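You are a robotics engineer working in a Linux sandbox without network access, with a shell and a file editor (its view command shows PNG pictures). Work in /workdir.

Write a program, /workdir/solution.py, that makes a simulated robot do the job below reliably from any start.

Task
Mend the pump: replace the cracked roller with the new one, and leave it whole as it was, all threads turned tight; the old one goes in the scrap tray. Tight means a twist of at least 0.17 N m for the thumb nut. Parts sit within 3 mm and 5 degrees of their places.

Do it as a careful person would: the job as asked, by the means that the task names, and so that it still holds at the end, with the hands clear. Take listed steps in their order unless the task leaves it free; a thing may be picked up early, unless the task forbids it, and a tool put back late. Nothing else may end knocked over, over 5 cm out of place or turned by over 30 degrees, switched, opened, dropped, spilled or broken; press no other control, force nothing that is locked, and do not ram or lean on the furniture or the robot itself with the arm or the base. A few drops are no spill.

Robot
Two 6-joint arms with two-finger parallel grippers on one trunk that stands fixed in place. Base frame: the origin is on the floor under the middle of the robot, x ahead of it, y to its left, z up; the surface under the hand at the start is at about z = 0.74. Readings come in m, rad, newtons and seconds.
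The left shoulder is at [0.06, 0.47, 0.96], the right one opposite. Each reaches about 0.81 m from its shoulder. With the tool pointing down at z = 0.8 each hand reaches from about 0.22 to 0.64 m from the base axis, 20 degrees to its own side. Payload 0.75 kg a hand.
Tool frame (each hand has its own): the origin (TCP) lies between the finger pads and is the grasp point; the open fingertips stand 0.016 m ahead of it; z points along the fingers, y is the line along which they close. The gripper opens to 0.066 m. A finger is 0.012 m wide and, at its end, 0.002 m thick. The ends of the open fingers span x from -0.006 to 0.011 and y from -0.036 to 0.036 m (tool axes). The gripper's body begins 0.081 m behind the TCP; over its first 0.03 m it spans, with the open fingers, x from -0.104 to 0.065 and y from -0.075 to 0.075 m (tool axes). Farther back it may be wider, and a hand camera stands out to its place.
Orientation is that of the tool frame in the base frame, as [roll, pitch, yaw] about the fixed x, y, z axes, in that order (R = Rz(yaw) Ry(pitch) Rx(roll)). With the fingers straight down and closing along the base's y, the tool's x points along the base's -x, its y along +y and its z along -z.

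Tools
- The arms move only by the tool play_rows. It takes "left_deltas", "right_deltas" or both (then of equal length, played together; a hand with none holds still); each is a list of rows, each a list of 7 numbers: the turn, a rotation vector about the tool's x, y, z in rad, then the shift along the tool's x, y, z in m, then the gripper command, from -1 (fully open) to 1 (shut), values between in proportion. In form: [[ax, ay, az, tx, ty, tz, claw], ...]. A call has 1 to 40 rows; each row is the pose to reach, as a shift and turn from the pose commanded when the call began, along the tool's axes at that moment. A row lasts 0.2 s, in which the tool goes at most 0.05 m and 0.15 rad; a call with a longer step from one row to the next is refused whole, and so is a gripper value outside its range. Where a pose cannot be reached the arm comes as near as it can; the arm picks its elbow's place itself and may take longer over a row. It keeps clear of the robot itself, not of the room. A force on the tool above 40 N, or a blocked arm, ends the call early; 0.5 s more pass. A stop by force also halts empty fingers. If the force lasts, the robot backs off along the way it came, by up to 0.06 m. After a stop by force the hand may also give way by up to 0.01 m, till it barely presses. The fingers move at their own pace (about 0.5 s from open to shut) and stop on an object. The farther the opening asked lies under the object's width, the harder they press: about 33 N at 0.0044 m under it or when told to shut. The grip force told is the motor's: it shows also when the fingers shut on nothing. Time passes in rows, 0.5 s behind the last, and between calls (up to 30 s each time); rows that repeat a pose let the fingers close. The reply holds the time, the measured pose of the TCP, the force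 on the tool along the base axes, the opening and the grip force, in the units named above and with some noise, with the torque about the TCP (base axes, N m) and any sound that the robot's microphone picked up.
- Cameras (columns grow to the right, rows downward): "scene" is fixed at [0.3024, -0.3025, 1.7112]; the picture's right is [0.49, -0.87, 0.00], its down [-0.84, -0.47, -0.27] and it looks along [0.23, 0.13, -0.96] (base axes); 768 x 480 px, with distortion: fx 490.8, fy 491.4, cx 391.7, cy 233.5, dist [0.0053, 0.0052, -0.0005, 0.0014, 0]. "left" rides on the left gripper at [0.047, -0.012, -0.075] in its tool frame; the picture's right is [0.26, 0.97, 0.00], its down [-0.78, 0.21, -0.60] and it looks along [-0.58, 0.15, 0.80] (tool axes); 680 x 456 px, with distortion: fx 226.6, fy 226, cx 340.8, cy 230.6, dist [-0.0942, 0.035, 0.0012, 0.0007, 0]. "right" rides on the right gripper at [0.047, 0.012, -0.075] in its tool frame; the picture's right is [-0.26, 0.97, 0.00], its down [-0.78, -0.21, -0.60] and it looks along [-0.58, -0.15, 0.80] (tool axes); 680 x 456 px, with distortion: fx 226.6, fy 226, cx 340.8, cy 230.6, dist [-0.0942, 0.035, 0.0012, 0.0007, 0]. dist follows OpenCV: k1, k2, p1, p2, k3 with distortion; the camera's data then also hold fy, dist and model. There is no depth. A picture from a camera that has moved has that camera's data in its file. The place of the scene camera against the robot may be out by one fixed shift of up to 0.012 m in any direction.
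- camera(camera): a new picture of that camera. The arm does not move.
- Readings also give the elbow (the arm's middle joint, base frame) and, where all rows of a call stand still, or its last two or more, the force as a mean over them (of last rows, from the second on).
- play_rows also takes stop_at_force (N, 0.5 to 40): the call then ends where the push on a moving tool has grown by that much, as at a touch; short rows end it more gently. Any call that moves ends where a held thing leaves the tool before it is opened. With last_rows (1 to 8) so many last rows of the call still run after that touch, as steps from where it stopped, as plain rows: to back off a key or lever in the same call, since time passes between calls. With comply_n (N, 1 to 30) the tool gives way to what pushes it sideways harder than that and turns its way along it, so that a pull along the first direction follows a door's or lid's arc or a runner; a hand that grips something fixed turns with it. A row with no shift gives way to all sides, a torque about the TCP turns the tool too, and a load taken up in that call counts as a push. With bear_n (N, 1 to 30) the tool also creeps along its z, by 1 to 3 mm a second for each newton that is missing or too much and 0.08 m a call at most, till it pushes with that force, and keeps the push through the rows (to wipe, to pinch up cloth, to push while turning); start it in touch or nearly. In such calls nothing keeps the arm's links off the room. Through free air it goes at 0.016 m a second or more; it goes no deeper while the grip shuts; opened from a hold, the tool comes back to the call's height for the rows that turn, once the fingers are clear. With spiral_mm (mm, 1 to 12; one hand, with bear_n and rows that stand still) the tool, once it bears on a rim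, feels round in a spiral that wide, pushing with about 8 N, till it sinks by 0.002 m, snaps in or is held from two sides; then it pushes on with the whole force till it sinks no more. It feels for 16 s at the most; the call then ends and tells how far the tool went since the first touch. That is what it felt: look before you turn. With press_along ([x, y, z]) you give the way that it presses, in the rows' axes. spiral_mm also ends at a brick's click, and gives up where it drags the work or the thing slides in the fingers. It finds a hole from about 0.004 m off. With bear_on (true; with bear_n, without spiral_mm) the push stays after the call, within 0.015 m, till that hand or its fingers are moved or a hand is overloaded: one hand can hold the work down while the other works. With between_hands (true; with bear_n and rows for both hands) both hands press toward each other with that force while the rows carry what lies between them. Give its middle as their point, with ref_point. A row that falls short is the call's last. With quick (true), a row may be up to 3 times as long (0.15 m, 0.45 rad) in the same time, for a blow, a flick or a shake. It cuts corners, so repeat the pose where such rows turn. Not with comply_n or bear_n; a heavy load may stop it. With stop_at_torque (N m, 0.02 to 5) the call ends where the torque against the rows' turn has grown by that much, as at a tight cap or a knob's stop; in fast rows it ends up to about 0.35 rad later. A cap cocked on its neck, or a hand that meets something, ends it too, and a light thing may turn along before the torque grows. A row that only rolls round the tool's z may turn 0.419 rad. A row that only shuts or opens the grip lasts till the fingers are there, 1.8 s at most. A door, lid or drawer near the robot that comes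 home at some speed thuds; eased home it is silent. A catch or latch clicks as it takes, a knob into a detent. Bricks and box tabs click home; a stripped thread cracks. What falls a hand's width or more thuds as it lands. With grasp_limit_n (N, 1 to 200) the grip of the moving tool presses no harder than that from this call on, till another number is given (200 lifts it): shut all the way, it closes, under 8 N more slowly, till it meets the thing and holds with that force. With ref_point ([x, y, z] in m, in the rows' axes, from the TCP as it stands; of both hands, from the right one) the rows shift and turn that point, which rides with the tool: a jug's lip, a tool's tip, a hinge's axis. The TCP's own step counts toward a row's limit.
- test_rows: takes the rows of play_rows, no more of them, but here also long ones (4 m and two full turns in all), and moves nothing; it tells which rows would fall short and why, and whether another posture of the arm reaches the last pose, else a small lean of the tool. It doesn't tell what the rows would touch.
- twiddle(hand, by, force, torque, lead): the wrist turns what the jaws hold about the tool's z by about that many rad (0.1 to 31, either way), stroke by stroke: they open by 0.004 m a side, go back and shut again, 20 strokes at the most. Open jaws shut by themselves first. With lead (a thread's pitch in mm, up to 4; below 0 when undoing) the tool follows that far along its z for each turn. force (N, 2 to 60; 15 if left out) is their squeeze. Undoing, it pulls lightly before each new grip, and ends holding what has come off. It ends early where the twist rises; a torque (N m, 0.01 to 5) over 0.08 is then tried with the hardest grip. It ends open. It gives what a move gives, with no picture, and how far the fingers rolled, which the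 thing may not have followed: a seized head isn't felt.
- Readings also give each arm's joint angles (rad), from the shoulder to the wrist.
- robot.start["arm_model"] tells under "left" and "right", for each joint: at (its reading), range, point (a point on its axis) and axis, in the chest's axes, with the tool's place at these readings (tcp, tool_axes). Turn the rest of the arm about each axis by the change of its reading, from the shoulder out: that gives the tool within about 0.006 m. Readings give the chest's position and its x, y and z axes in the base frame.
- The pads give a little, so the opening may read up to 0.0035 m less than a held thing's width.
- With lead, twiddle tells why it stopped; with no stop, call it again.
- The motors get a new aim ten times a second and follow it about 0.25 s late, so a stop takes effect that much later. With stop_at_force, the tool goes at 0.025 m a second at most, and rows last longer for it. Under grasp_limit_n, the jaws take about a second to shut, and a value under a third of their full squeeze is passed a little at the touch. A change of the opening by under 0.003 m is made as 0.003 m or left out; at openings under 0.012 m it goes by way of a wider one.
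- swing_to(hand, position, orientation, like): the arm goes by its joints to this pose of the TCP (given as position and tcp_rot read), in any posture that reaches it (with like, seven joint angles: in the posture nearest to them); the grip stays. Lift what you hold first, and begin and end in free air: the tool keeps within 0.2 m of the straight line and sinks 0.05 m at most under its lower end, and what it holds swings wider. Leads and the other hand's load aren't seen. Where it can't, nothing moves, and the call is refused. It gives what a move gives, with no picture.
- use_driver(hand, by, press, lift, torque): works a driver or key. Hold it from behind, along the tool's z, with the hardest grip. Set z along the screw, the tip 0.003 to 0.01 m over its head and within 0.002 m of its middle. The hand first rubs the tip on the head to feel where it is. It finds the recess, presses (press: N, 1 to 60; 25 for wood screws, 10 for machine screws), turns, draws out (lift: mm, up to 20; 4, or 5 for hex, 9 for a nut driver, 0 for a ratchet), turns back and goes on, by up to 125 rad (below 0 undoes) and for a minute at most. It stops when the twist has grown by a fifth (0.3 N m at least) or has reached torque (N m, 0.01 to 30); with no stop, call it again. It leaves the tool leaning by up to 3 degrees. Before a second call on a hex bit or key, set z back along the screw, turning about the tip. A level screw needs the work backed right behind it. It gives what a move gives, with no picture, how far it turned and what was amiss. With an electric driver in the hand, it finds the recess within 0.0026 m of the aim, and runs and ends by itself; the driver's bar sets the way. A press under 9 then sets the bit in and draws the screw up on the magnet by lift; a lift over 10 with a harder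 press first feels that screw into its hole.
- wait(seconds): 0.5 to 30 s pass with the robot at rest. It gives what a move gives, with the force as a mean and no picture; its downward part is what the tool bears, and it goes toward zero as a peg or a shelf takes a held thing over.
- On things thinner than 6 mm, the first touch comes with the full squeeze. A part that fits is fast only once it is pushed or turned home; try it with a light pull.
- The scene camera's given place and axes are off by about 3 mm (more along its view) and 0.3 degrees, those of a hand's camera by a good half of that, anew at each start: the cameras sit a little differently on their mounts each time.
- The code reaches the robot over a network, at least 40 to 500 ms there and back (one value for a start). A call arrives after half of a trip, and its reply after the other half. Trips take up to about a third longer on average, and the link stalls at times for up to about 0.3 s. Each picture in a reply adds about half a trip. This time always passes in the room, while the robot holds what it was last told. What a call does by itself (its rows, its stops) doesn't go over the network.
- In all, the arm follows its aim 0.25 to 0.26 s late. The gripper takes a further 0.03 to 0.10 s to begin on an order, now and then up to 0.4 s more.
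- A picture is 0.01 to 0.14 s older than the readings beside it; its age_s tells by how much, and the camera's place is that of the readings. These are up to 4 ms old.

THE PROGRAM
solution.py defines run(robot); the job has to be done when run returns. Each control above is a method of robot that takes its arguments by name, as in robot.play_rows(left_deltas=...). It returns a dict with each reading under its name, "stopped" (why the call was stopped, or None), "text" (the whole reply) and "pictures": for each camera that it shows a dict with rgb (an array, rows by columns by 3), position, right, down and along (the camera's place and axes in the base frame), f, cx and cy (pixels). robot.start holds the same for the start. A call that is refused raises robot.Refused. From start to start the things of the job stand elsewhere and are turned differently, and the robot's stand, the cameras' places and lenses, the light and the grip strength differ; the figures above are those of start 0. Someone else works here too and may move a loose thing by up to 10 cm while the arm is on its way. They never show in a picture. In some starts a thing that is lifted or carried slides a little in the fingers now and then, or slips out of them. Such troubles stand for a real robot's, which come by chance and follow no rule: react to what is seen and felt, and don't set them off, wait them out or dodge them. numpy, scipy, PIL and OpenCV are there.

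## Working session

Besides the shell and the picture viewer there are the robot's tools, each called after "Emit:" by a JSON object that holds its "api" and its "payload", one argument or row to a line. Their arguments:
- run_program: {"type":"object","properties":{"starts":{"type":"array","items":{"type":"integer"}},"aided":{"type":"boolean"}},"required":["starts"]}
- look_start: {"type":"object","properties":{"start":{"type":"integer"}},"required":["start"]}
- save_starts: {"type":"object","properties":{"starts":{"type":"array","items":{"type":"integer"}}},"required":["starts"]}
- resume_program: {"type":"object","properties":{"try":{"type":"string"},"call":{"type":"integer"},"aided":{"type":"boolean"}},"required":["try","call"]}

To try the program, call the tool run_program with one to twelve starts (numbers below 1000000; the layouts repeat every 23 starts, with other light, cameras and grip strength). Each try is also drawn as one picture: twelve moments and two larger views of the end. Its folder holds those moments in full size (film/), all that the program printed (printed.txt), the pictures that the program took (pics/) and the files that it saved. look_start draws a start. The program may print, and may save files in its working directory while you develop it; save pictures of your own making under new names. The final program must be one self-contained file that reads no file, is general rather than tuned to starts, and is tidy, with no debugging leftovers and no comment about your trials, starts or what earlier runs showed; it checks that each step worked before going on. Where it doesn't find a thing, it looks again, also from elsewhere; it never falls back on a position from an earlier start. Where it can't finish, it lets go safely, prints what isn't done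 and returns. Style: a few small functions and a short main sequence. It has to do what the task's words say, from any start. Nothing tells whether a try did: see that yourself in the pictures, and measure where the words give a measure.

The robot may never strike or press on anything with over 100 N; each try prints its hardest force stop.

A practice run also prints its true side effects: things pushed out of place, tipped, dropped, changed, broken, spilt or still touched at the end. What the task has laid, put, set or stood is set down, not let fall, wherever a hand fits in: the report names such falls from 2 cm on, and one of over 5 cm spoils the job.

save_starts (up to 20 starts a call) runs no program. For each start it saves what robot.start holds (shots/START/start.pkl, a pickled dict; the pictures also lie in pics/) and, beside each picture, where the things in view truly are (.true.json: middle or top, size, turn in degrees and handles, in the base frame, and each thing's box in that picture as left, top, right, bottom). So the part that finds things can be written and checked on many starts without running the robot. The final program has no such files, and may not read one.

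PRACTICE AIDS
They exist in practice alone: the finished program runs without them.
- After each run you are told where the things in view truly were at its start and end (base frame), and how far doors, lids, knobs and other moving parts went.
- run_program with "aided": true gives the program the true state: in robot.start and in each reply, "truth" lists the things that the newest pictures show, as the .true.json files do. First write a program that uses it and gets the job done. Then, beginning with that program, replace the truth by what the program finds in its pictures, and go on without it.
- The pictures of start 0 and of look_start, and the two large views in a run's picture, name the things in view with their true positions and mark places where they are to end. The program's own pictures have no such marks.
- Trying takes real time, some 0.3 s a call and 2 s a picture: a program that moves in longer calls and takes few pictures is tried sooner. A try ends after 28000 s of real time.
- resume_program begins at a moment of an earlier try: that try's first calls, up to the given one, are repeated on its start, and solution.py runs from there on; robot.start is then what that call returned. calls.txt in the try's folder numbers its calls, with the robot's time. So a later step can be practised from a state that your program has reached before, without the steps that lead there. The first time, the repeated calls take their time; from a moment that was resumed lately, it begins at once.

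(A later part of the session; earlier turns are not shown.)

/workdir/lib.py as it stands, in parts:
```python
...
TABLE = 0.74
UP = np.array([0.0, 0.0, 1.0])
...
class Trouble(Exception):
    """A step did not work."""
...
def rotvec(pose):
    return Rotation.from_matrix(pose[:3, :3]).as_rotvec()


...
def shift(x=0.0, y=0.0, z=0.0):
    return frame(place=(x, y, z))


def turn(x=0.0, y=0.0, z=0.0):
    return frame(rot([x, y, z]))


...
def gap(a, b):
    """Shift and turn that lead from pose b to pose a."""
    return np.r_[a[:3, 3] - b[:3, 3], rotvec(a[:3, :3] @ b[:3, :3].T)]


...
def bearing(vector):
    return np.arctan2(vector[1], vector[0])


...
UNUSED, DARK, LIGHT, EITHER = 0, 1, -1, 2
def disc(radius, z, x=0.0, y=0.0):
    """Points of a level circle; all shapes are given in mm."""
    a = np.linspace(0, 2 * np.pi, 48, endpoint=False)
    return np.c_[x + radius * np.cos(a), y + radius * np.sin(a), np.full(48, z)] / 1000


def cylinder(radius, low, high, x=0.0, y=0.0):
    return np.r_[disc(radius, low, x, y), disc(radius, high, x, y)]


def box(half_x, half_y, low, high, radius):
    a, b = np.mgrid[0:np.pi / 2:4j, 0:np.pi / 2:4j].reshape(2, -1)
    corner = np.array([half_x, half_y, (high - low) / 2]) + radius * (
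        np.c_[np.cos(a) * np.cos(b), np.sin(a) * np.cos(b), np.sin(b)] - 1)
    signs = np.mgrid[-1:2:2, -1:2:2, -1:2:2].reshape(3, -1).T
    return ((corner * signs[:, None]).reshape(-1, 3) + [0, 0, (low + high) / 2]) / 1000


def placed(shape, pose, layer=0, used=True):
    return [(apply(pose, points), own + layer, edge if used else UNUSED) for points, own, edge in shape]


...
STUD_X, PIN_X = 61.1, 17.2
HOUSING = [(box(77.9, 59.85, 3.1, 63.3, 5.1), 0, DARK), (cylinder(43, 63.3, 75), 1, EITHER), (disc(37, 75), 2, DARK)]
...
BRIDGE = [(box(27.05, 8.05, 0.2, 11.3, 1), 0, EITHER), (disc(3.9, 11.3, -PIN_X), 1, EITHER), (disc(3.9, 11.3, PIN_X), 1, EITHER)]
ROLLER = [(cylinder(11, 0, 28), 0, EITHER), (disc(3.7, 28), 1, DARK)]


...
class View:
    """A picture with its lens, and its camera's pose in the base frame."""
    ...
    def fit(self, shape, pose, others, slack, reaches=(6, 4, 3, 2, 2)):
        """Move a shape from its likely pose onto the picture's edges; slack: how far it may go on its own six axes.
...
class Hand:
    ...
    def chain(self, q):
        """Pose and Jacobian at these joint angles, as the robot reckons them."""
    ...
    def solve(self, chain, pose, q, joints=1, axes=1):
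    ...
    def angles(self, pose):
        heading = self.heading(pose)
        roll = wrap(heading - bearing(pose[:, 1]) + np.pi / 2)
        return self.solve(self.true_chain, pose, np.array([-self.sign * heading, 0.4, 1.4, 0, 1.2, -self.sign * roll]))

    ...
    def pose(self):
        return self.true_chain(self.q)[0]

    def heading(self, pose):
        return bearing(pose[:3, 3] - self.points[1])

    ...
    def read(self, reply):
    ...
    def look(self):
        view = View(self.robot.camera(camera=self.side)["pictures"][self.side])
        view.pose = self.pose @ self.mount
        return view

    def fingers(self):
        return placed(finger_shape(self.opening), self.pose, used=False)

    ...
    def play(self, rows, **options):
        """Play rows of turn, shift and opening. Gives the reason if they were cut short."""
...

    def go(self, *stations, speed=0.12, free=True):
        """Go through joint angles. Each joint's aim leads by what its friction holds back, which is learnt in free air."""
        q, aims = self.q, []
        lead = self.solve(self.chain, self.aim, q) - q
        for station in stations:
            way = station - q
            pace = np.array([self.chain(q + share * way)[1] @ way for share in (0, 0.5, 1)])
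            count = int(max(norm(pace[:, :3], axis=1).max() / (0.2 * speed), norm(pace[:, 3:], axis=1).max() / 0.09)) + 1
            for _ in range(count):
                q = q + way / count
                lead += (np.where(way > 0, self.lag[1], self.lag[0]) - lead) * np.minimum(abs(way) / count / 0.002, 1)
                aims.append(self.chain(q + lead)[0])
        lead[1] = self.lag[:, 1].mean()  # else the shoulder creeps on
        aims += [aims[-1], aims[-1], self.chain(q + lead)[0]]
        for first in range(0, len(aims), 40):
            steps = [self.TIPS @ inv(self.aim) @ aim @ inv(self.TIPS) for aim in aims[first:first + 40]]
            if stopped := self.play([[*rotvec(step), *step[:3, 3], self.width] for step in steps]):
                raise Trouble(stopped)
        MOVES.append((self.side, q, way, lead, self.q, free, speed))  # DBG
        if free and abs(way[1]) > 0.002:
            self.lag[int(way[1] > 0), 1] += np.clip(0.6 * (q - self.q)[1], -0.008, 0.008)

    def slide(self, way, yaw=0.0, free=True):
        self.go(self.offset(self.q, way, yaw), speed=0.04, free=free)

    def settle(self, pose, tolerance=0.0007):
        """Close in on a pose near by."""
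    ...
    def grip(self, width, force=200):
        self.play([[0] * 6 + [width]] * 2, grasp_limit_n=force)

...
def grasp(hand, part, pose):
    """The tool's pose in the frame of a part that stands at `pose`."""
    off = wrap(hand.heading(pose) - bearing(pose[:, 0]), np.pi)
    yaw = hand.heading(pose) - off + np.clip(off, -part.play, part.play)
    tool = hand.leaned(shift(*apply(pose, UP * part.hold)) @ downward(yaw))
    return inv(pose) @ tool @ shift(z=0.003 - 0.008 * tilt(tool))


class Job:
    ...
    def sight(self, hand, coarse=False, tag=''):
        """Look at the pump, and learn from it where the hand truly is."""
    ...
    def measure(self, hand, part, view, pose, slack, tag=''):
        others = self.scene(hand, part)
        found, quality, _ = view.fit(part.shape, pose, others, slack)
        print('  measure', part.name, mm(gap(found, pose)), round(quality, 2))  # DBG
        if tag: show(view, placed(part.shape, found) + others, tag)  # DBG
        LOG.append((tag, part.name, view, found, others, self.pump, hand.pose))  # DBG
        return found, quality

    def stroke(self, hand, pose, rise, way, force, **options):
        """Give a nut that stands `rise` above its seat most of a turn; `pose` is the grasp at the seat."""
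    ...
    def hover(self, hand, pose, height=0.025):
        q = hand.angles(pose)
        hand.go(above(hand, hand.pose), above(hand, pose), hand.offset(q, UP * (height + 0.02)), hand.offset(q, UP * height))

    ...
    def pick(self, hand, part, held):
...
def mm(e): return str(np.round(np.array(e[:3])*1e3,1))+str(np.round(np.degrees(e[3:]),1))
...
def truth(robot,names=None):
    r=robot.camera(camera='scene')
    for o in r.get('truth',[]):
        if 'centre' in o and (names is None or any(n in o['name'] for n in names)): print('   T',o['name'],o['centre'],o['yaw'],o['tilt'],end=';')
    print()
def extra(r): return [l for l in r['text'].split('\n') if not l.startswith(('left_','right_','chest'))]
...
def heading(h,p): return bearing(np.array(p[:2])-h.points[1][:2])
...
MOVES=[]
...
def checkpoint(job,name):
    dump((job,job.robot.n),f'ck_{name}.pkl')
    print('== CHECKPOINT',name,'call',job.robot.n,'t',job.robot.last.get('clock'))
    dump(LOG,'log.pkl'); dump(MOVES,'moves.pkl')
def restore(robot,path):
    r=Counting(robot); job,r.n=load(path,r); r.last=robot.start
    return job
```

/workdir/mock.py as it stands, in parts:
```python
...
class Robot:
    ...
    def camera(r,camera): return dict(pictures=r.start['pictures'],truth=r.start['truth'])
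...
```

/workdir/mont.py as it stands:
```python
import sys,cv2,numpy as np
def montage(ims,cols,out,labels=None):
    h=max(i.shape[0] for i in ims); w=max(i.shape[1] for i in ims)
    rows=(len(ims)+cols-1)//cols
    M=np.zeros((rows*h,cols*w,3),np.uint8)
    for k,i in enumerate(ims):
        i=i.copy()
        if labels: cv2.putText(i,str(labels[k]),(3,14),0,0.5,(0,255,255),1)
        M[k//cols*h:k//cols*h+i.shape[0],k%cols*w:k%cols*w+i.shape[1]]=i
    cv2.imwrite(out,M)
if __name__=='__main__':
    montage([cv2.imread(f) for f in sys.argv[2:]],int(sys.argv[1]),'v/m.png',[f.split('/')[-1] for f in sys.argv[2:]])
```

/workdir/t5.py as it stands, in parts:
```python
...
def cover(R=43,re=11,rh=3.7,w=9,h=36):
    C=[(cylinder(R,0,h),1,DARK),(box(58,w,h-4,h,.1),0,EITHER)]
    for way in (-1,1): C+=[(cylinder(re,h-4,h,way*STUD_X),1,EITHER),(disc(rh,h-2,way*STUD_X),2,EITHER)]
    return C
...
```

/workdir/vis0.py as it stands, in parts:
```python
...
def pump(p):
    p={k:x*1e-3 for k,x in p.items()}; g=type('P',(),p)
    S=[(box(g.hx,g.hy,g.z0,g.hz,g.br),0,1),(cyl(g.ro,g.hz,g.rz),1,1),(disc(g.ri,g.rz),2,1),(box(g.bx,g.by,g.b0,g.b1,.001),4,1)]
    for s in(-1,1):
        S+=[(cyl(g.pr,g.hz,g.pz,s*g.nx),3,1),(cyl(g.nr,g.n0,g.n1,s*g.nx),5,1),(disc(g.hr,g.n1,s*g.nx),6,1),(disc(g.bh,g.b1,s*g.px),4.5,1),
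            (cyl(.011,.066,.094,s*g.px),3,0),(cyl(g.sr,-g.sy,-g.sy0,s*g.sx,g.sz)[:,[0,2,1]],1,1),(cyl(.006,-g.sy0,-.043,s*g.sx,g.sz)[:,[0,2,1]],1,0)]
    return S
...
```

View /workdir/v/m.png

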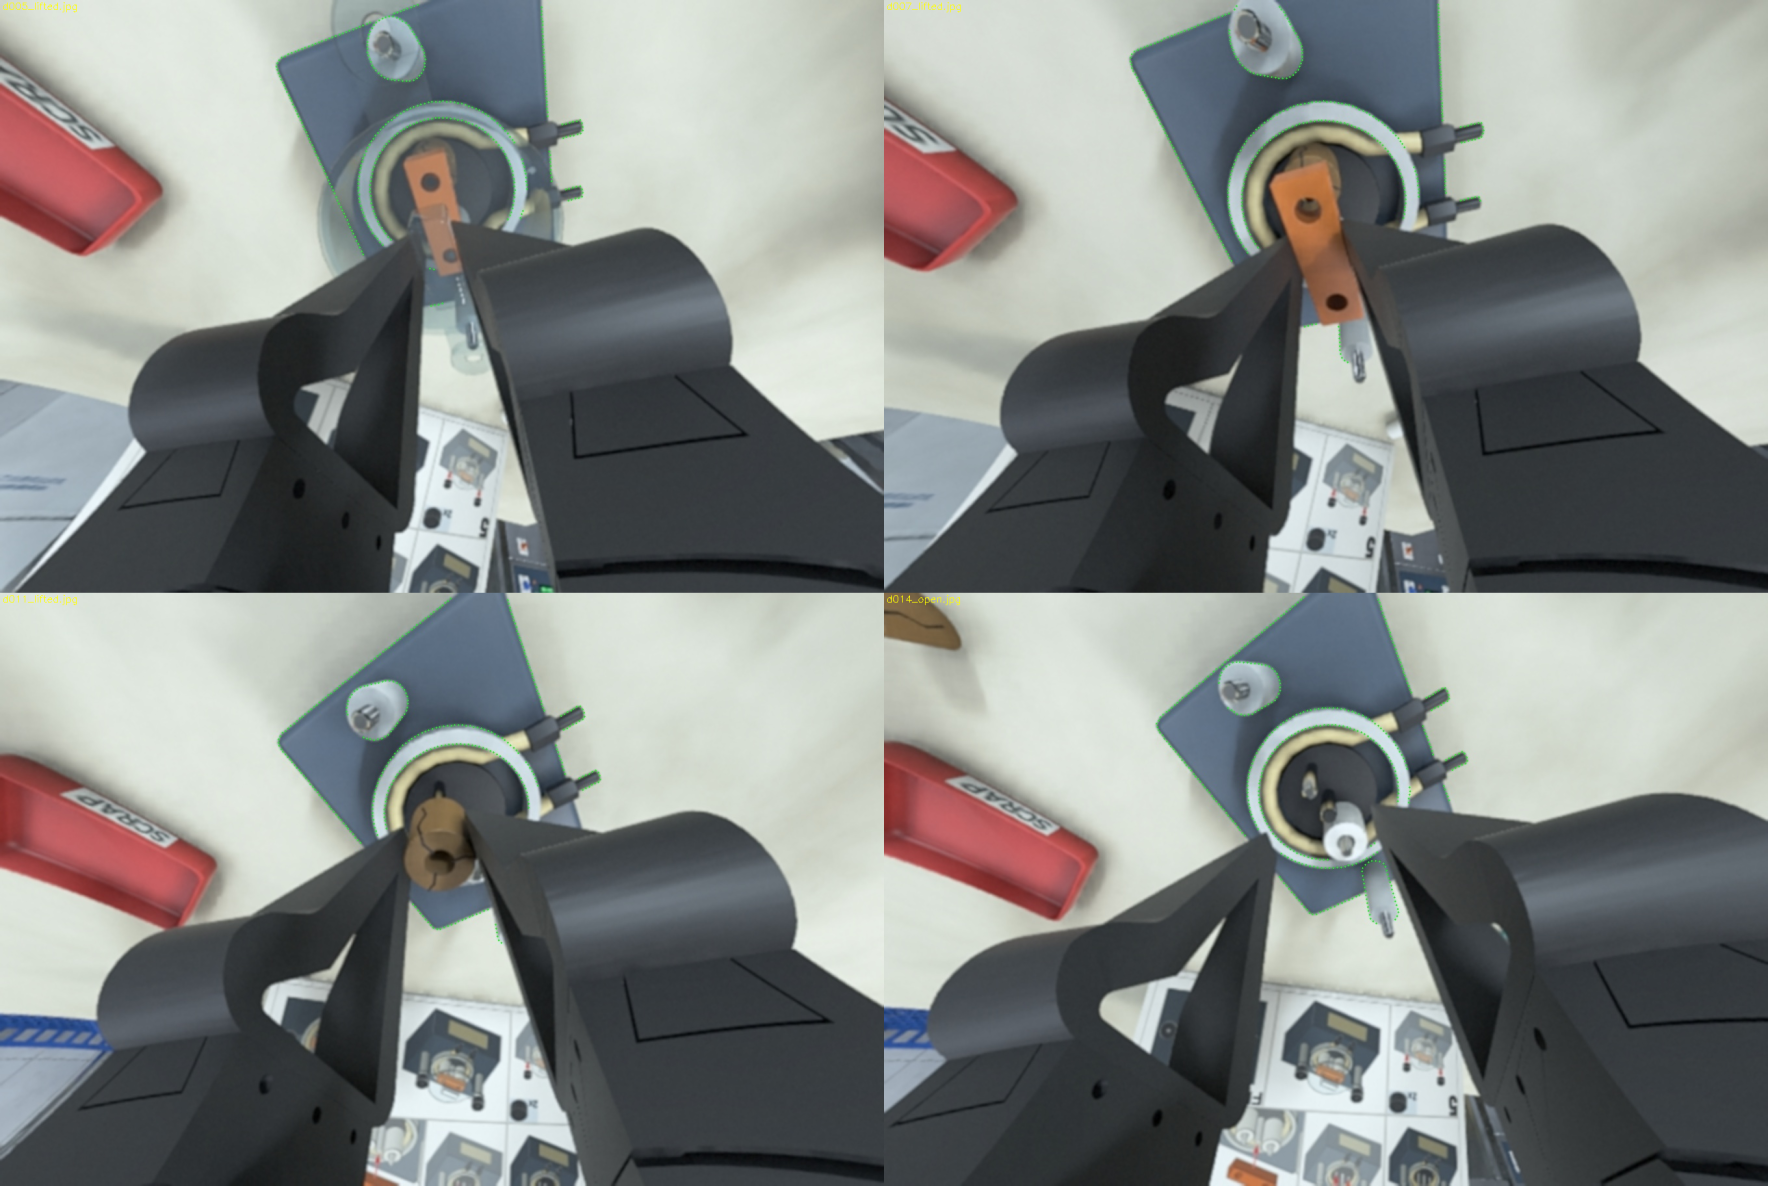

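```bash
cd /workdir && python - <<'E'
import re
p='src/d_hand.py'; s=open(p).read()
old=s[s.index('        q, aims = self.q, []\n'):s.index('        MOVES.append')]
new='''        q, aims = self.q, [self.solve(self.chain, self.aim, self.q)]
        lead = aims[0] - q
        for station in stations:
            way, count = station - q, self.rows_needed(q, station, 0.2 * speed, 0.09)
            for _ in range(count):
                q = q + way / count
                lead += (np.where(way > 0, self.lag[1], self.lag[0]) - lead) * np.minimum(abs(way) / count / 0.002, 1)
                aims += list(np.linspace(aims[-1], q + lead, self.rows_needed(aims[-1], q + lead, 0.045, 0.14) + 1)[1:])
        lead[1] = self.lag[:, 1].mean()  # else the shoulder creeps on
        aims = [self.chain(aim)[0] for aim in aims[1:] + [aims[-1], aims[-1], q + lead]]
        for first in range(0, len(aims), 40):
            steps = [self.TIPS @ inv(self.aim) @ aim @ inv(self.TIPS) for aim in aims[first:first + 40]]
            if stopped := self.play([[*rotvec(step), *step[:3, 3], self.width] for step in steps]):
                raise Trouble(stopped)
'''
s=s.replace(old,new)
s=s.replace('''    def go(self, *stations''','''    def rows_needed(self, start, end, metres, radians):
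        pace = np.array([self.chain(q)[1] @ (end - start) for q in np.linspace(start, end, 3)])
        return int(max(norm(pace[:, :3], axis=1).max() / metres, norm(pace[:, 3:], axis=1).max() / radians)) + 1

    def go(self, *stations''')
open(p,'w').write(s)
p='src/b_shapes.py'; s=open(p).read()
s=s.replace("ROLLER = [(cylinder(11, 0, 28), 0, EITHER), (disc(3.7, 28), 1, DARK)]\n","""ROLLER = [(cylinder(11, 0, 28), 0, EITHER), (disc(4.1, 28), 1, DARK)]
COVER = [(cylinder(43, 0, 36), 1, DARK), (box(58, 9, 32, 36, 0.1), 0, EITHER)]
for way in (-1, 1):
    COVER += [(cylinder(11, 32, 36, way * STUD_X), 1, EITHER), (disc(3.6, 34, way * STUD_X), 2, EITHER)]
""")
open(p,'w').write(s)
E
cat > e14.py <<'E'
def take(job,h,part):
    held=grasp(h,part,job.pump@part.seat)
    a=h.heading(part.pose)-bearing(-(part.pose@held)[:,0])
    if not part.play: a=np.pi*round(a/np.pi)
    part.pose=shift(*part.pose[:2,3],TABLE)@turn(z=bearing(part.pose[:,0])+a)
    h.width=part.width+.014; job.hover(h,part.pose@held)
    part.pose=job.measure(h,part,h.look(),part.pose,[.004,.004,.002,.003,.003,.1],'take')[0]
    job.pick(h,part,held)
    inhand(job,h,part,h.look())
def inhand(job,h,part,view):
    found,q=job.measure(h,part,view,h.pose@inv(part.held),[.002]*3+[.01,.01,.03],'inhand')
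    if q>.7: part.held=inv(found)@h.pose
def mount(job,h,part):
    seat=job.pump@part.seat
    job.hover(h,seat@part.held,part.rise+.012)
    inhand(job,h,part,job.sight(h))
    tool=seat@part.held
    entry=shift(z=part.rise+.004)@tool
    h.go(h.angles(entry),speed=.04); h.settle(entry,.0004)
    print('entry',mm(gap(h.pose@inv(part.held),seat))); truth(job.robot,[part.name,'hous'])
    for k in range(8):
        miss=gap(seat,h.pose@inv(part.held))
        if miss[2]>-.002: break
        h.slide(np.r_[miss[:2],max(miss[2]-.003,-.012)],free=False)
        print('press',mm(gap(h.pose@inv(part.held),seat)),h.force,h.opening,extra(h.reply)[1:])
        if part.name=='thumb nut' and k==1: break
    job.measure(h,part,job.sight(h),h.pose@inv(part.held),[.002]*3+[.03]*3,'down')
    h.grip(part.width+.01); part.held=None; job.mounted.append(part)
    truth(job.robot,[part.name,'hous'])
    h.slide(UP*.025)
    job.measure(h,part,job.sight(h),seat,[.003]*3+[.05]*3,'seated')
def run(robot):
    job=restore(robot,'/workdir/runs/020_start4/ck_open.pkl'); h=job.right
    job.cover.shape=COVER; job.old.shape=ROLLER; job.old.rise=.037; job.bridge.rise=.009
    for part in (job.old,job.bridge,job.cover,job.nuts[0]):
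        take(job,h,part); checkpoint(job,'has_'+part.name[:5])
        mount(job,h,part); checkpoint(job,'on_'+part.name[:5])
E
cat > b.sh <<'E'
#!/bin/bash
cd /workdir; cat src/[a-f]_*.py src/dbg.py > lib.py; cat lib.py $1 > solution.py; python -m pyflakes solution.py 2>/dev/null | head; python -c "import ast;ast.parse(open('solution.py').read())"
E
chmod +x b.sh; ./b.sh e14.py
```

```text
(no output)
```

Emit:
{"api": "resume_program", "payload": {
  "try": "020_start4",
  "call": 159,
  "aided": true
}}

```text
start 4: the program ran to its end; ended at 508 s after 96 calls; force stops 0; side effects: none; picture: runs/021_start4/film.png
truly, at the start (base frame, m): dosing pump housing middle [0.455, -0.143, 0.801], turned -126.0 degrees; pump roller middle [0.47, -0.132, 0.82], turned -126.0 degrees; new roller middle [0.636, 0.119, 0.751], turned -94.0 degrees; roller bridge middle [0.46, -0.146, 0.84], turned -126.0 degrees; pump cover middle [0.46, -0.146, 0.841], turned -126.0 degrees; thumb nut middle [0.496, -0.097, 0.86], turned -126.0 degrees; thumb nut middle [0.425, -0.196, 0.86], turned -126.0 degrees; cracked roller middle [0.45, -0.16, 0.82], turned -126.0 degrees; scrap tray top [0.629, -0.381, 0.744], turned -110.0 degrees; doser spares board middle [0.568, 0.155, 0.75], turned -93.0 degrees
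truly, at the end (base frame, m): dosing pump housing middle [0.455, -0.143, 0.801], turned -126.0 degrees; pump roller middle [0.471, -0.132, 0.82], turned -126.0 degrees; new roller middle [0.636, 0.119, 0.751], turned -94.0 degrees; roller bridge middle [0.461, -0.146, 0.84], turned -126.0 degrees; pump cover middle [0.461, -0.146, 0.841], turned -126.0 degrees; thumb nut middle [0.403, -0.452, 0.749], turned -122.0 degrees; thumb nut middle [0.425, -0.196, 0.866], turned -96.0 degrees; cracked roller middle [0.45, -0.16, 0.82], turned -126.0 degrees; scrap tray top [0.629, -0.381, 0.744], turned -110.0 degrees; scrap tray middle [0.629, -0.381, 0.752], turned -110.0 degrees; doser spares board middle [0.568, 0.155, 0.75], turned -93.0 degrees; doser leaflet middle [0.817, -0.023, 0.873], turned -79.0 degrees
1]
    miss [ 1.2 -1.4  0.2][-0.2 -0.1 -0.1]
    miss [ 1.1 -1.   0.2][-0.1 -0.1 -0.1]
    miss [-0.4 -0.6  0. ][-0.1  0.2 -0. ]
    miss [0.5 0.4 0. ][0.3 0.1 0.1]
entry [ 0.9 -0.7 21.5][-0.3 -0.3 -0.1]
   T dosing pump housing [0.455, -0.143, 0.801] -126.0 0;   T pump cover [0.461, -0.147, 0.862] -126.0 0;
press [-1.2  0.3  7.5][-0.5  0.7  0. ] [-2.7 -2.  -3.7] 0.0109 ["right joints allow a turn about the tool's z of: [3.316, -2.793]"]
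press [0.3 0.3 0.9][-0.6  0.6  0.1] [-8.  -5.8 -0.4] 0.0109 ["right joints allow a turn about the tool's z of: [3.316, -2.793]"]
  sight [ 0.  -0.  -0.1][ 0.  -0.1  0. ] 0.99
  measure cover [ 0.3 -0.1 -0.3][-0.1 -0.3 -0.2] 0.56
   T dosing pump housing [0.455, -0.143, 0.801] -126.0 0;   T pump cover [0.461, -0.146, 0.841] -126.0 0;
  sight [ 0.1 -0.6 -0.1][ 0.2  0.1 -0. ] 1.0
  measure cover [0.9 0.5 0.2][ 0.  -0.1 -0. ] 0.54
== CHECKPOINT on_cover call 235 t None
  measure thumb nut [-0.2  0.2  0.2][-0.   0.   0.4] 0.99
    miss [ -1.3   0.3 -26.4][-0.2  0.6  0.6]
    miss [-1.   0.6 -2.2][-0.2  0.2  0.1]
    miss [ 1.2 -0.2  0.8][-0.4 -0.4 -0. ]
    miss [ 0.3 -0.3  0.7][-0.4 -0.2 -0. ]
gripped t 487.5 p [ 401.7 -390.   747.5] op 0.0238 F [ 8.2  2.2 -0.5] M [ 0.02  0.3  -0.08] gf 33.1 []
lifted t 489.4 p [ 403.4 -389.2  772.8] op 0.0238 F [0.3 0.  2.5] M [-0.11  0.25  0.07] gf 33.0 []
[ 2.2  0.8 24.6][ 0.4 -0.8 -0. ]
  measure thumb nut [ 0.5 -0.2  0.3][-0.   0.1  0. ] 0.98
== CHECKPOINT has_thumb call 243 t None
  sight [-0.2 -0.2  0.5][ 0.3 -0.2 -0.1] 0.99
  measure thumb nut [-0.1 -0.   0.3][ 0.  0. -0.] 0.81
    miss [1.2 1.1 0.7][ 0.3 -0.3 -0.2]
    miss [ 0.2 -0.2  0.5][-0.1 -0.1 -0. ]
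entry [-0.2  0.3 15.5][0.1 0.1 0. ]
   T dosing pump housing [0.455, -0.143, 0.801] -126.0 0;   T thumb nut [0.403, -0.452, 0.749] -122.0 0;   T thumb nut [0.425, -0.196, 0.874] -96.0 0;
press [-0.4  0.1  7.5][-0.4  0.5  0.1] [-7.9 -7.9  0.5] 0.0238 ["right joints allow a turn about the tool's z of: [2.967, -2.967]"]
press [-0.2  0.2  7.4][-0.4  0.5  0.1] [-6.  -4.2 11.7] 0.0238 ["right joints allow a turn about the tool's z of: [2.967, -2.967]"]
  sight [-0.6 -0.6 -0. ][ 0.2 -0.2  0. ] 1.0
  measure thumb nut [-0.1 -0.1 -0. ][-0.   0.1 -0. ] 0.81
   T dosing pump housing [0.455, -0.143, 0.801] -126.0 0;   T thumb nut [0.403, -0.452, 0.749] -122.0 0;   T thumb nut [0.425, -0.196, 0.866] -96.0 0;
  sight [-0.2 -0.4  0.1][ 0.3 -0.1  0. ] 0.99
  measure thumb nut [0.  0.2 6. ][-0.2  1.  -0. ] 0.8
== CHECKPOINT on_thumb call 255 t None
```

```bash
cd /workdir && sed 's/\["right joints allow.*//' runs/021_start4/printed.txt | cut -c1-170 | head -72; python mont.py 2 $(ls runs/021_start4/d0*seated.jpg); python -c "
import cv2; im=cv2.imread('v/m.png'); cv2.imwrite('v/m.png',cv2.resize(im,None,fx=.55,fy=.55,interpolation=cv2.INTER_AREA))"
```

```text
  measure cracked roller [ 0.7  0.3 -1. ][-0.  -0.   0.2] 0.82
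    miss [ -1.1   0.3 -27.4][-0.2  0.7 -0.1]
    miss [1.  0.2 1.2][-0.2 -0.2  0.1]
gripped t 357.5 p [ 480.4 -380.9  754.8] op 0.0207 F [0.5 1.2 0.5] M [-0.03 -0.19  0.03] gf 33.3 []
lifted t 360.0 p [ 479.3 -381.9  799.8] op 0.0207 F [ 0.7  1.1 -1.1] M [-0.08 -0.15  0.03] gf 32.7 []
[-2.2 -0.8 43.8][ 0.4 -0.3 -0.1]
  measure cracked roller [ 0.   0.1 -0.4][-0.  -0.1  0. ] 0.77
== CHECKPOINT has_crack call 165 t None
  sight [-0.2  0.2  0.3][-0.1 -0.   0. ] 0.97
  measure cracked roller [-0.3 -0.2  0.4][ 0.  -0.1  0. ] 0.77
    miss [ 1.3  0.1 -0.2][ 0.2 -0.3 -0. ]
    miss [ 1.1  0.1 -0.3][ 0.2 -0.3 -0. ]
    miss [ 1.1  0.2 -0.3][ 0.2 -0.3 -0. ]
    miss [ 1.1  0.2 -0.3][ 0.2 -0.3 -0. ]
    miss [ 1.1  0.2 -0.3][ 0.2 -0.3 -0. ]
    miss [ 1.1  0.1 -0.3][ 0.2 -0.3 -0. ]
entry [-1.2 -0.1 41.3][-0.2  0.3  0. ]
   T dosing pump housing [0.455, -0.143, 0.801] -126.0 0;   T cracked roller [0.449, -0.161, 0.861] -126.0 1;
press [ 0.1 -0.2 31.4][-0.6  0.4 -0.4] [-9.  -6.9 -2.2] 0.0207 
press [-0.1  0.3 21.4][-0.8  0.8 -0.4] [-6.1 -3.8 -1. ] 0.0207 
press [ 0.2 -0.1 11.5][-1.1  1.1 -0.4] [-2.9 -0.6 -0.6] 0.0207 
press [ 0.2 -0.1  4.1][-1.3  1.3 -0.2] [-0.2 -0.6  5.6] 0.0207 
press [ 0.2 -0.1  4. ][-1.2  1.4 -0.1] [-0.8 -1.2  7.7] 0.0207 
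press [ 0.2 -0.   4. ][-1.1  1.5 -0. ] [-9.  -7.5  6.2] 0.0207 
press [0.1 0.  4. ][-1.1  1.5  0. ] [-7.9 -6.4  6.9] 0.0207 
press [0.1 0.  4. ][-1.1  1.5  0.1] [5.5 3.9 9.1] 0.0207 
  sight [-0.1 -0.5 -0.2][ 0.2  0.  -0.1] 0.97
  measure cracked roller [-0.4 -0.5  1.3][-0.3 -1.   0.1] 0.78
   T dosing pump housing [0.455, -0.143, 0.801] -126.0 0;   T cracked roller [0.45, -0.16, 0.825] -126.0 3;
  sight [-0.1  0.1  0.2][-0.1 -0.   0.1] 0.98
  measure cracked roller [-0.3 -0.5  4.3][-1.9  1.2  0. ] 0.84
== CHECKPOINT on_crack call 188 t None
  measure bridge [ 0.3 -0.4 -0.3][-0. -0.  0.] 0.97
    miss [ -1.8   1.1 -27.5][0.1 0.6 0.2]
    miss [ 1.3 -0.1  0. ][-0.3 -0.3  0. ]
    miss [ 1.   0.2 -0. ][-0.1 -0.2 -0. ]
gripped t 408.0 p [ 471.2 -481.1  743.4] op 0.0148 F [3.2 0.6 1.4] M [-0.12  0.47  0.05] gf 33.8 []
lifted t 410.0 p [ 469.9 -481.3  760.8] op 0.0148 F [-5.9  0.1 -1.3] M [-0.08 -0.21  0.01] gf 33.3 []
[-1.4 -0.1 17.1][ 0.2  0.3 -0.1]
  measure bridge [ 0.8 -0.   0. ][0.2 0.1 0. ] 0.93
== CHECKPOINT has_bridg call 195 t None
  sight [-0.   0.1  0.1][ 0. -0.  0.] 1.0
  measure bridge [-0.1 -0.1  0.1][ 0.  -0.   0.1] 1.0
    miss [1.4 1.5 0.4][ 0.2 -0.3 -0.2]
    miss [-0.6 -0.4 -0.7][-0.2  0.2 -0.2]
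    miss [ 0.6 -1.  -0.3][-0.1  0.1 -0.2]
    miss [-0.   0.4 -1.4][0.4 0.2 0.2]
    miss [-0.5 -0.  -1.4][0.2 0.3 0.2]
    miss [-0.1  0.1 -1.4][ 0.3  0.2 -0.1]
entry [ 0.1 -0.1 14.4][-0.3 -0.2  0.1]
   T dosing pump housing [0.455, -0.143, 0.801] -126.0 0;   T roller bridge [0.461, -0.146, 0.854] -126.0 0;
press [-0.  -0.2  4.2][-0.6  0.3  0. ] [-7.7 -5.4  0.5] 0.0148 
press [0.7 0.3 3.5][-0.4  0.2 -0. ] [-7.7 -4.9  4.4] 0.0148 
press [ 0.2 -0.1  0.7][-0.5  0.4  0. ] [1.5 0.5 2.3] 0.0148 
  sight [-0.   0.  -0.1][ 0.1 -0.  -0.1] 0.99
  measure bridge [-0. -0.  0.][-0.3  0.2  0.1] 0.99
   T dosing pump housing [0.455, -0.143, 0.801] -126.0 0;   T roller bridge [0.461, -0.146, 0.84] -126.0 0;
  sight [-0.1  0.1  0. ][-0.1  0.   0.1] 0.99
  measure bridge [ 0.3 -0.2  0.7][-0.3 -0.5 -0.1] 0.98
== CHECKPOINT on_bridg call 212 t None
  measure cover [-0.8 -1.   0.4][-0.1  0.   0.1] 0.81
    miss [  0.7  -1.  -26. ][-0.8  0.3  0.2]
    miss [-0.3 -0.3 -0.4][0.1 0.2 0. ]
gripped t 446.4 p [248.3 -79.6 781.8] op 0.0109 F [-1.5 -1.7  0.2] M [ 0.25 -0.15 -0.02] gf 33.0 []
lifted t 448.5 p [248.1 -80.3 806.9] op 0.0109 F [ 0.1  0.1 -3. ] M [ 0.21 -0.16  0.  ] gf 33.4 []
[ 0.1 -0.4 25.5][ 0.4 -0.4 -0.1]
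  measure cover [ 0.3 -0.1  0.5][-0.2 -0.1  0. ] 0.89
== CHECKPOINT has_cover call 218 t None
  sight [-0.   0.3 -0.1][-0.1 -0.  -0. ] 0.98
  measure cover [ 0.1 -0.1 -0.1][-0.   0.1 -0.2] 0.58
    miss [0.2 2.4 3.2][ 0.5 -0.3 -0.1]
    miss [-0.1 -1.1  3. ][-0.4 -0.2  0.1]
```

View /workdir/v/m.png

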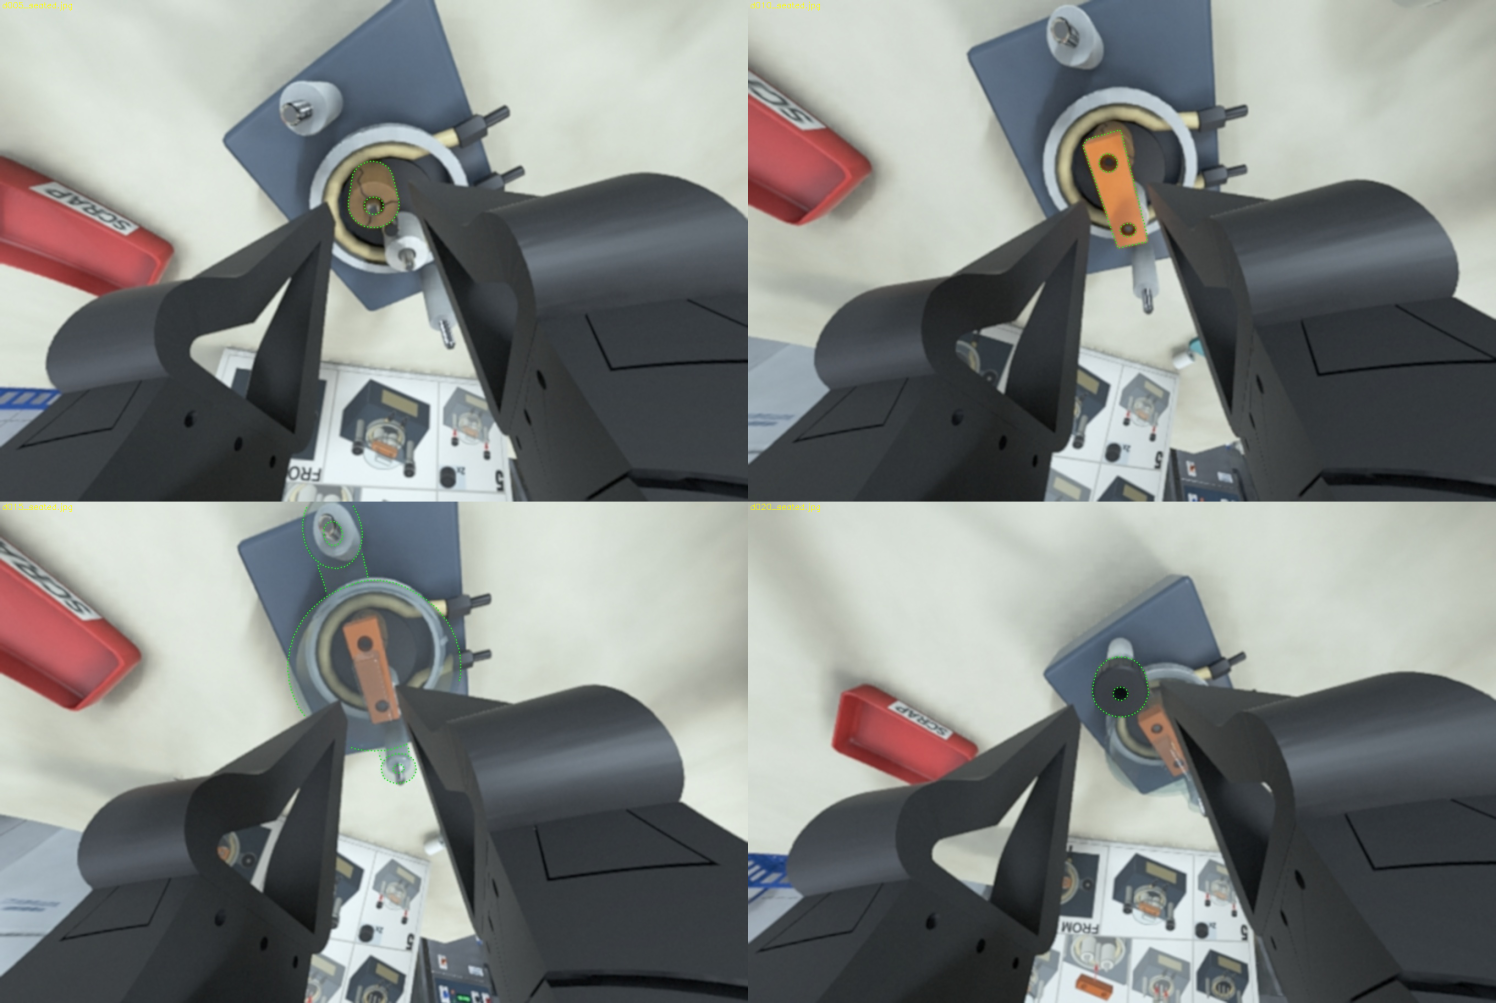

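```bash
cd /workdir && cat > e15.py <<'E'
def run(robot):
    job=restore(robot,'/workdir/runs/021_start4/ck_on_thumb.pkl'); h=job.right; nut=job.nuts[0]
    seat=job.pump@nut.seat; pose=seat@grasp(h,nut,seat)
    h.width=.036; h.settle(shift(z=.006)@pose)
    def lag(): return np.round((h.solve(h.chain,h.aim,h.q)-h.q)[5],4)
    for k in range(9):
        st=job.stroke(h,pose,max(0,.006-.0009*k),1,9)
        print(k,st,'twist',round(h.twist,3),'lag',lag()); truth(job.robot,['nut','hous'])
        if k==4: checkpoint(job,'half')
    checkpoint(job,'snug')
    for f in (14,20,33):
        st=job.stroke(h,pose,0,1,f)
        print(f,st,'twist',round(h.twist,3),'lag',lag()); truth(job.robot,['nut','hous'])
    print([o for o in job.robot.camera(camera='scene')['truth'] if 'nut' in o['name'] or 'hous' in o['name']])
    h.grip(.04); h.slide(UP*.03)
E
./b.sh e15.py
```

```text
(no output)
```

Emit:
{"api": "resume_program", "payload": {
  "try": "021_start4",
  "call": 255,
  "aided": true
}}

```text
start 4: the program crashed; ended at 580 s after 25 calls; force stops 0; side effects: none; picture: runs/022_start4/film.png
truly, at the start (base frame, m): dosing pump housing middle [0.455, -0.143, 0.801], turned -126.0 degrees; pump roller middle [0.47, -0.132, 0.82], turned -126.0 degrees; new roller middle [0.636, 0.119, 0.751], turned -94.0 degrees; roller bridge middle [0.46, -0.146, 0.84], turned -126.0 degrees; pump cover middle [0.46, -0.146, 0.841], turned -126.0 degrees; thumb nut middle [0.496, -0.097, 0.86], turned -126.0 degrees; thumb nut middle [0.425, -0.196, 0.86], turned -126.0 degrees; cracked roller middle [0.45, -0.16, 0.82], turned -126.0 degrees; scrap tray top [0.629, -0.381, 0.744], turned -110.0 degrees; doser spares board middle [0.568, 0.155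, 0.75], turned -93.0 degrees
truly, at the end (base frame, m): dosing pump housing middle [0.465, -0.128, 0.801], turned -129.0 degrees; pump roller middle [0.48, -0.119, 0.82], turned -129.0 degrees; new roller middle [0.636, 0.119, 0.751], turned -94.0 degrees; roller bridge middle [0.47, -0.133, 0.84], turned -129.0 degrees; pump cover middle [0.471, -0.132, 0.841], turned -129.0 degrees; thumb nut middle [0.403, -0.452, 0.749], turned -122.0 degrees; thumb nut middle [0.432, -0.18, 0.86], turned -110.0 degrees; cracked roller middle [0.459, -0.146, 0.82], turned -129.0 degrees; scrap tray top [0.629, -0.381, 0.744], turned -110.0 degrees; scrap tray middle [0.629, -0.381, 0.752], turned -110.0 degrees; doser spares board middle [0.568, 0.155, 0.75], turned -93.0 degrees; doser leaflet middle [0.817, -0.023, 0.873], turned -79.0 degrees
196, 0.865] -55.0 0;
stroke t 526.3 p [ 424.1 -195.8  863.3] op 0.0242 F [1.3 0.4 0.3] M [ 0.11 -0.01  0.  ] gf 8.7 []
1 None twist 0.004 lag 0.0128
   T dosing pump housing [0.455, -0.143, 0.801] -126.0 0;   T thumb nut [0.403, -0.452, 0.749] -122.0 0;   T thumb nut [0.425, -0.196, 0.864] -16.0 0;
stroke t 534.9 p [ 424.4 -195.4  863.3] op 0.0242 F [7.5 5.8 0. ] M [-0.06  0.09  0.07] gf 9.3 []
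2 None twist 0.068 lag 0.0138
   T dosing pump housing [0.455, -0.143, 0.801] -126.0 0;   T thumb nut [0.403, -0.452, 0.749] -122.0 0;   T thumb nut [0.424, -0.196, 0.863] 25.0 0;
stroke t 544.1 p [ 424.2 -195.6  863.3] op 0.0242 F [2.6 2.3 0.5] M [ 0.15 -0.05 -0.01] gf 9.0 []
3 None twist -0.005 lag 0.0194
   T dosing pump housing [0.455, -0.143, 0.801] -126.0 0;   T thumb nut [0.403, -0.452, 0.749] -122.0 0;   T thumb nut [0.424, -0.196, 0.862] 67.0 0;
stroke t 553.0 p [ 424.3 -195.6  863.2] op 0.0242 F [3.6 2.4 0. ] M [ 0.14 -0.14  0.03] gf 8.3 []
4 None twist 0.034 lag 0.0102
   T dosing pump housing [0.455, -0.143, 0.801] -126.0 0;   T thumb nut [0.403, -0.452, 0.749] -122.0 0;   T thumb nut [0.424, -0.196, 0.862] 110.0 0;
== CHECKPOINT half call 271 t None
    miss [ 0.4  0.3 -2.7][ 0.4 -0.9 -0. ]
    miss [-0.3 -0.   1.3][ 0.5 -0.9 -0.8]
stroke t 563.3 p [ 424.3 -195.4  858.3] op 0.0246 F [-0.8 -1.1 -0.6] M [ 0.28 -0.17 -0.02] gf 8.6 []
5 None twist -0.011 lag 0.0103
   T dosing pump housing [0.455, -0.143, 0.801] -126.0 0;   T thumb nut [0.403, -0.452, 0.749] -122.0 0;   T thumb nut [0.424, -0.196, 0.861] 153.0 0;
stroke t 572.2 p [ 425.  -193.2  859.7] op 0.0242 F [10.5  7.6 -0.2] M [-0.06  0.03  0.13] gf 8.4 []
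6 None twist 0.128 lag 0.0138
   T dosing pump housing [0.455, -0.144, 0.801] -127.0 0;   T thumb nut [0.403, -0.452, 0.749] -122.0 0;   T thumb nut [0.423, -0.197, 0.86] -108.0 0;
stroke t 579.9 p [ 423.  -201.2  859. ] op 0.0074 F [-7.  -2.9 -1.2] M [ 0.18 -0.24 -0.05] gf 0.0 ['stopped in row 9 (right hand): the held thing left the tool; the commanded pose is now the measured one']
Traceback (most recent call last):
  File "solution.py", line 607, in run
    st=job.stroke(h,pose,max(0,.006-.0009*k),1,9)
  File "solution.py", line 507, in stroke
    raise Trouble("the fingers lost the nut")
<run_path>.Trouble: the fingers lost the nut
```

```bash
cd /workdir && cat > e16.py <<'E'
def run(robot):
    job=restore(robot,'/workdir/runs/022_start4/ck_half.pkl'); h=job.right; nut=job.nuts[0]
    seat=job.pump@nut.seat; pose=seat@grasp(h,nut,seat)
    def lag(): return np.round((h.solve(h.chain,h.aim,h.q)-h.q)[5],4)
    def pump():
        r=job.robot.camera(camera='right'); v=View(r['pictures']['right']); v.pose=h.pose@h.mount
        shape = HOUSING + sum((placed(part.shape, part.seat, 5 + 3 * k, False) for k, part in enumerate(job.mounted) if part is not job.cover), [])
        p,q,_=v.fit(shape,job.pump,h.fingers(),[.01]*3+[.05]*3)
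        return mm(gap(p,job.pump)),round(q,2),[(o['centre'],o['yaw']) for o in r['truth'] if ('nut' in o['name'] and o['centre'][2]>.8) or 'hous' in o['name']]
    job.stroke(h,pose,.0015,1,9)
    st=job.stroke(h,pose,.0005,1,33,stop_at_torque=.12)
    print(st,'q',h.q[5].round(3),'twist',round(h.twist,3),'lag',lag(),pump())
    checkpoint(job,'snug')
    for k in range(14):
        st=h.play([[0,0,.02,0,0,0,0]]*4)
        print(k,st,'q',h.q[5].round(3),'twist',round(h.twist,3),'lag',lag(),'op',h.opening,pump())
        if st: break
    print([o for o in job.robot.camera(camera='scene')['truth'] if 'nut' in o['name'] or 'hous' in o['name']])
    h.grip(.04); h.slide(UP*.03)
E
./b.sh e16.py
```

```text
(no output)
```

Emit:
{"api": "resume_program", "payload": {
  "try": "022_start4",
  "call": 271,
  "aided": true
}}

```text
start 4: the program ran to its end; ended at 604 s after 37 calls; force stops 0; side effects: none; picture: runs/023_start4/film.png
truly, at the start (base frame, m): dosing pump housing middle [0.455, -0.143, 0.801], turned -126.0 degrees; pump roller middle [0.47, -0.132, 0.82], turned -126.0 degrees; new roller middle [0.636, 0.119, 0.751], turned -94.0 degrees; roller bridge middle [0.46, -0.146, 0.84], turned -126.0 degrees; pump cover middle [0.46, -0.146, 0.841], turned -126.0 degrees; thumb nut middle [0.496, -0.097, 0.86], turned -126.0 degrees; thumb nut middle [0.425, -0.196, 0.86], turned -126.0 degrees; cracked roller middle [0.45, -0.16, 0.82], turned -126.0 degrees; scrap tray top [0.629, -0.381, 0.744], turned -110.0 degrees; doser spares board middle [0.568, 0.155, 0.75], turned -93.0 degrees
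truly, at the end (base frame, m): dosing pump housing middle [0.455, -0.143, 0.801], turned -126.0 degrees; pump roller middle [0.47, -0.133, 0.82], turned -126.0 degrees; new roller middle [0.636, 0.119, 0.751], turned -94.0 degrees; roller bridge middle [0.461, -0.146, 0.84], turned -126.0 degrees; pump cover middle [0.461, -0.146, 0.841], turned -126.0 degrees; thumb nut middle [0.403, -0.452, 0.749], turned -122.0 degrees; thumb nut middle [0.424, -0.196, 0.86], turned -112.0 degrees; cracked roller middle [0.45, -0.16, 0.82], turned -126.0 degrees; scrap tray top [0.629, -0.381, 0.744], turned -110.0 degrees; scrap tray middle [0.629, -0.381, 0.752], turned -110.0 degrees; doser spares board middle [0.568, 0.155, 0.75], turned -93.0 degrees; doser leaflet middle [0.817, -0.023, 0.873], turned -79.0 degrees
196, 0.86], -99.0)])
1 None q 1.856 twist 0.172 lag 0.0643 op 0.0234 ('[0.2 0.5 0.1][ 0.2 -0.  -0. ]', 0.97, [([0.455, -0.143, 0.801], -126.0), ([0.424, -0.196, 0.86], -101.0)])
2 None q 1.875 twist 0.233 lag 0.066 op 0.0234 ('[0.2 0.5 0.1][ 0.2  0.  -0.1]', 0.97, [([0.455, -0.143, 0.801], -126.0), ([0.424, -0.196, 0.86], -102.0)])
3 None q 1.89 twist 0.228 lag 0.0707 op 0.0234 ('[0.1 0.6 0.1][ 0.2  0.  -0.1]', 0.98, [([0.455, -0.143, 0.801], -126.0), ([0.424, -0.196, 0.86], -102.0)])
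4 None q 1.909 twist 0.222 lag 0.0713 op 0.0234 ('[0.2 0.7 0.2][ 0.3  0.  -0.1]', 0.98, [([0.455, -0.143, 0.801], -126.0), ([0.424, -0.196, 0.86], -103.0)])
5 None q 1.925 twist 0.26 lag 0.0755 op 0.0234 ('[0.1 0.5 0.1][ 0.2  0.  -0. ]', 0.98, [([0.455, -0.143, 0.801], -126.0), ([0.424, -0.196, 0.86], -104.0)])
6 None q 1.946 twist 0.267 lag 0.0747 op 0.0234 ('[0.2 0.4 0.1][ 0.1  0.  -0.1]', 0.98, [([0.455, -0.143, 0.801], -126.0), ([0.424, -0.196, 0.86], -106.0)])
7 None q 1.963 twist 0.319 lag 0.0774 op 0.0234 ('[0.2 0.5 0.1][ 0.2 -0.  -0.1]', 0.98, [([0.455, -0.143, 0.801], -126.0), ([0.424, -0.196, 0.86], -106.0)])
8 None q 1.988 twist 0.338 lag 0.0727 op 0.0234 ('[0.3 0.5 0.1][ 0.2 -0.  -0.1]', 0.98, [([0.455, -0.143, 0.801], -126.0), ([0.424, -0.196, 0.86], -108.0)])
9 None q 2.002 twist 0.313 lag 0.0788 op 0.0234 ('[0.2 0.7 0.1][ 0.2  0.  -0.1]', 0.99, [([0.455, -0.143, 0.801], -126.0), ([0.424, -0.196, 0.86], -108.0)])
10 None q 2.025 twist 0.36 lag 0.0757 op 0.0234 ('[0.2 0.5 0.1][ 0.2 -0.  -0.1]', 1.0, [([0.455, -0.143, 0.801], -126.0), ([0.424, -0.196, 0.86], -109.0)])
11 None q 2.046 twist 0.319 lag 0.0749 op 0.0234 ('[0.2 0.7 0.2][ 0.3  0.  -0.2]', 0.99, [([0.455, -0.143, 0.801], -126.0), ([0.424, -0.196, 0.86], -111.0)])
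12 None q 2.059 twist 0.383 lag 0.0816 op 0.0234 ('[0.3 0.6 0.2][ 0.3 -0.  -0.1]', 0.99, [([0.455, -0.143, 0.801], -126.0), ([0.424, -0.196, 0.86], -111.0)])
13 None q 2.08 twist 0.345 lag 0.0809 op 0.0234 ('[0.2 0.7 0.2][ 0.3 -0.  -0. ]', 0.99, [([0.455, -0.143, 0.801], -126.0), ([0.424, -0.196, 0.86], -112.0)])
[{'name': 'dosing pump housing', 'centre': [0.455, -0.143, 0.801], 'size': [0.156, 0.132, 0.123], 'yaw': -126.0, 'tilt': 0, 'foot_top_z': [0.74, 0.863]}, {'name': 'thumb nut', 'centre': [0.403, -0.452, 0.749], 'size': [0.025, 0.025, 0.018], 'yaw': -122.0, 'tilt': 0, 'foot_top_z': [0.74, 0.758]}, {'name': 'thumb nut', 'centre': [0.424, -0.196, 0.86], 'size': [0.025, 0.025, 0.018], 'yaw': -112.0, 'tilt': 0, 'foot_top_z': [0.851, 0.869]}]
```

```bash
cd /workdir && cut -c1-260 runs/023_start4/printed.txt | head -12
```

```text
    miss [ 0.4  0.  -2.7][ 0.4 -0.9 -0. ]
    miss [-0.6 -0.1  1.3][ 0.5 -0.8 -0.6]
stroke t 563.3 p [ 424.6 -195.   858.9] op 0.0246 F [1.8 0.8 0.6] M [ 0.14  0.04 -0.03] gf 8.4 []
stroke t 571.8 p [ 424.3 -195.1  859.5] op 0.0234 F [4.3 3.4 2.1] M [-0.15  0.   -0.15] gf 33.1 ['stopped in row 15 (right hand): the torque grew by the amount asked; the commanded pose is now the measured one']
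stopped in row 15 (right hand): the torque grew by the amount asked; the commanded pose is now the measured one q 1.881 twist -0.155 lag 0.0 ('[ 1.8 -0.6  0.1][ 0.3 -0.  -2. ]', 0.98, [([0.455, -0.143, 0.801], -126.0), ([0.424, -0.196, 0.86], -100.0)])
== CHECKPOINT snug call 277 t None
0 None q 1.836 twist 0.099 lag 0.065 op 0.0234 ('[0.2 0.5 0.1][ 0.2 -0.  -0.1]', 0.98, [([0.455, -0.143, 0.801], -126.0), ([0.424, -0.196, 0.86], -99.0)])
1 None q 1.856 twist 0.172 lag 0.0643 op 0.0234 ('[0.2 0.5 0.1][ 0.2 -0.  -0. ]', 0.97, [([0.455, -0.143, 0.801], -126.0), ([0.424, -0.196, 0.86], -101.0)])
2 None q 1.875 twist 0.233 lag 0.066 op 0.0234 ('[0.2 0.5 0.1][ 0.2  0.  -0.1]', 0.97, [([0.455, -0.143, 0.801], -126.0), ([0.424, -0.196, 0.86], -102.0)])
3 None q 1.89 twist 0.228 lag 0.0707 op 0.0234 ('[0.1 0.6 0.1][ 0.2  0.  -0.1]', 0.98, [([0.455, -0.143, 0.801], -126.0), ([0.424, -0.196, 0.86], -102.0)])
4 None q 1.909 twist 0.222 lag 0.0713 op 0.0234 ('[0.2 0.7 0.2][ 0.3  0.  -0.1]', 0.98, [([0.455, -0.143, 0.801], -126.0), ([0.424, -0.196, 0.86], -103.0)])
5 None q 1.925 twist 0.26 lag 0.0755 op 0.0234 ('[0.1 0.5 0.1][ 0.2  0.  -0. ]', 0.98, [([0.455, -0.143, 0.801], -126.0), ([0.424, -0.196, 0.86], -104.0)])
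```

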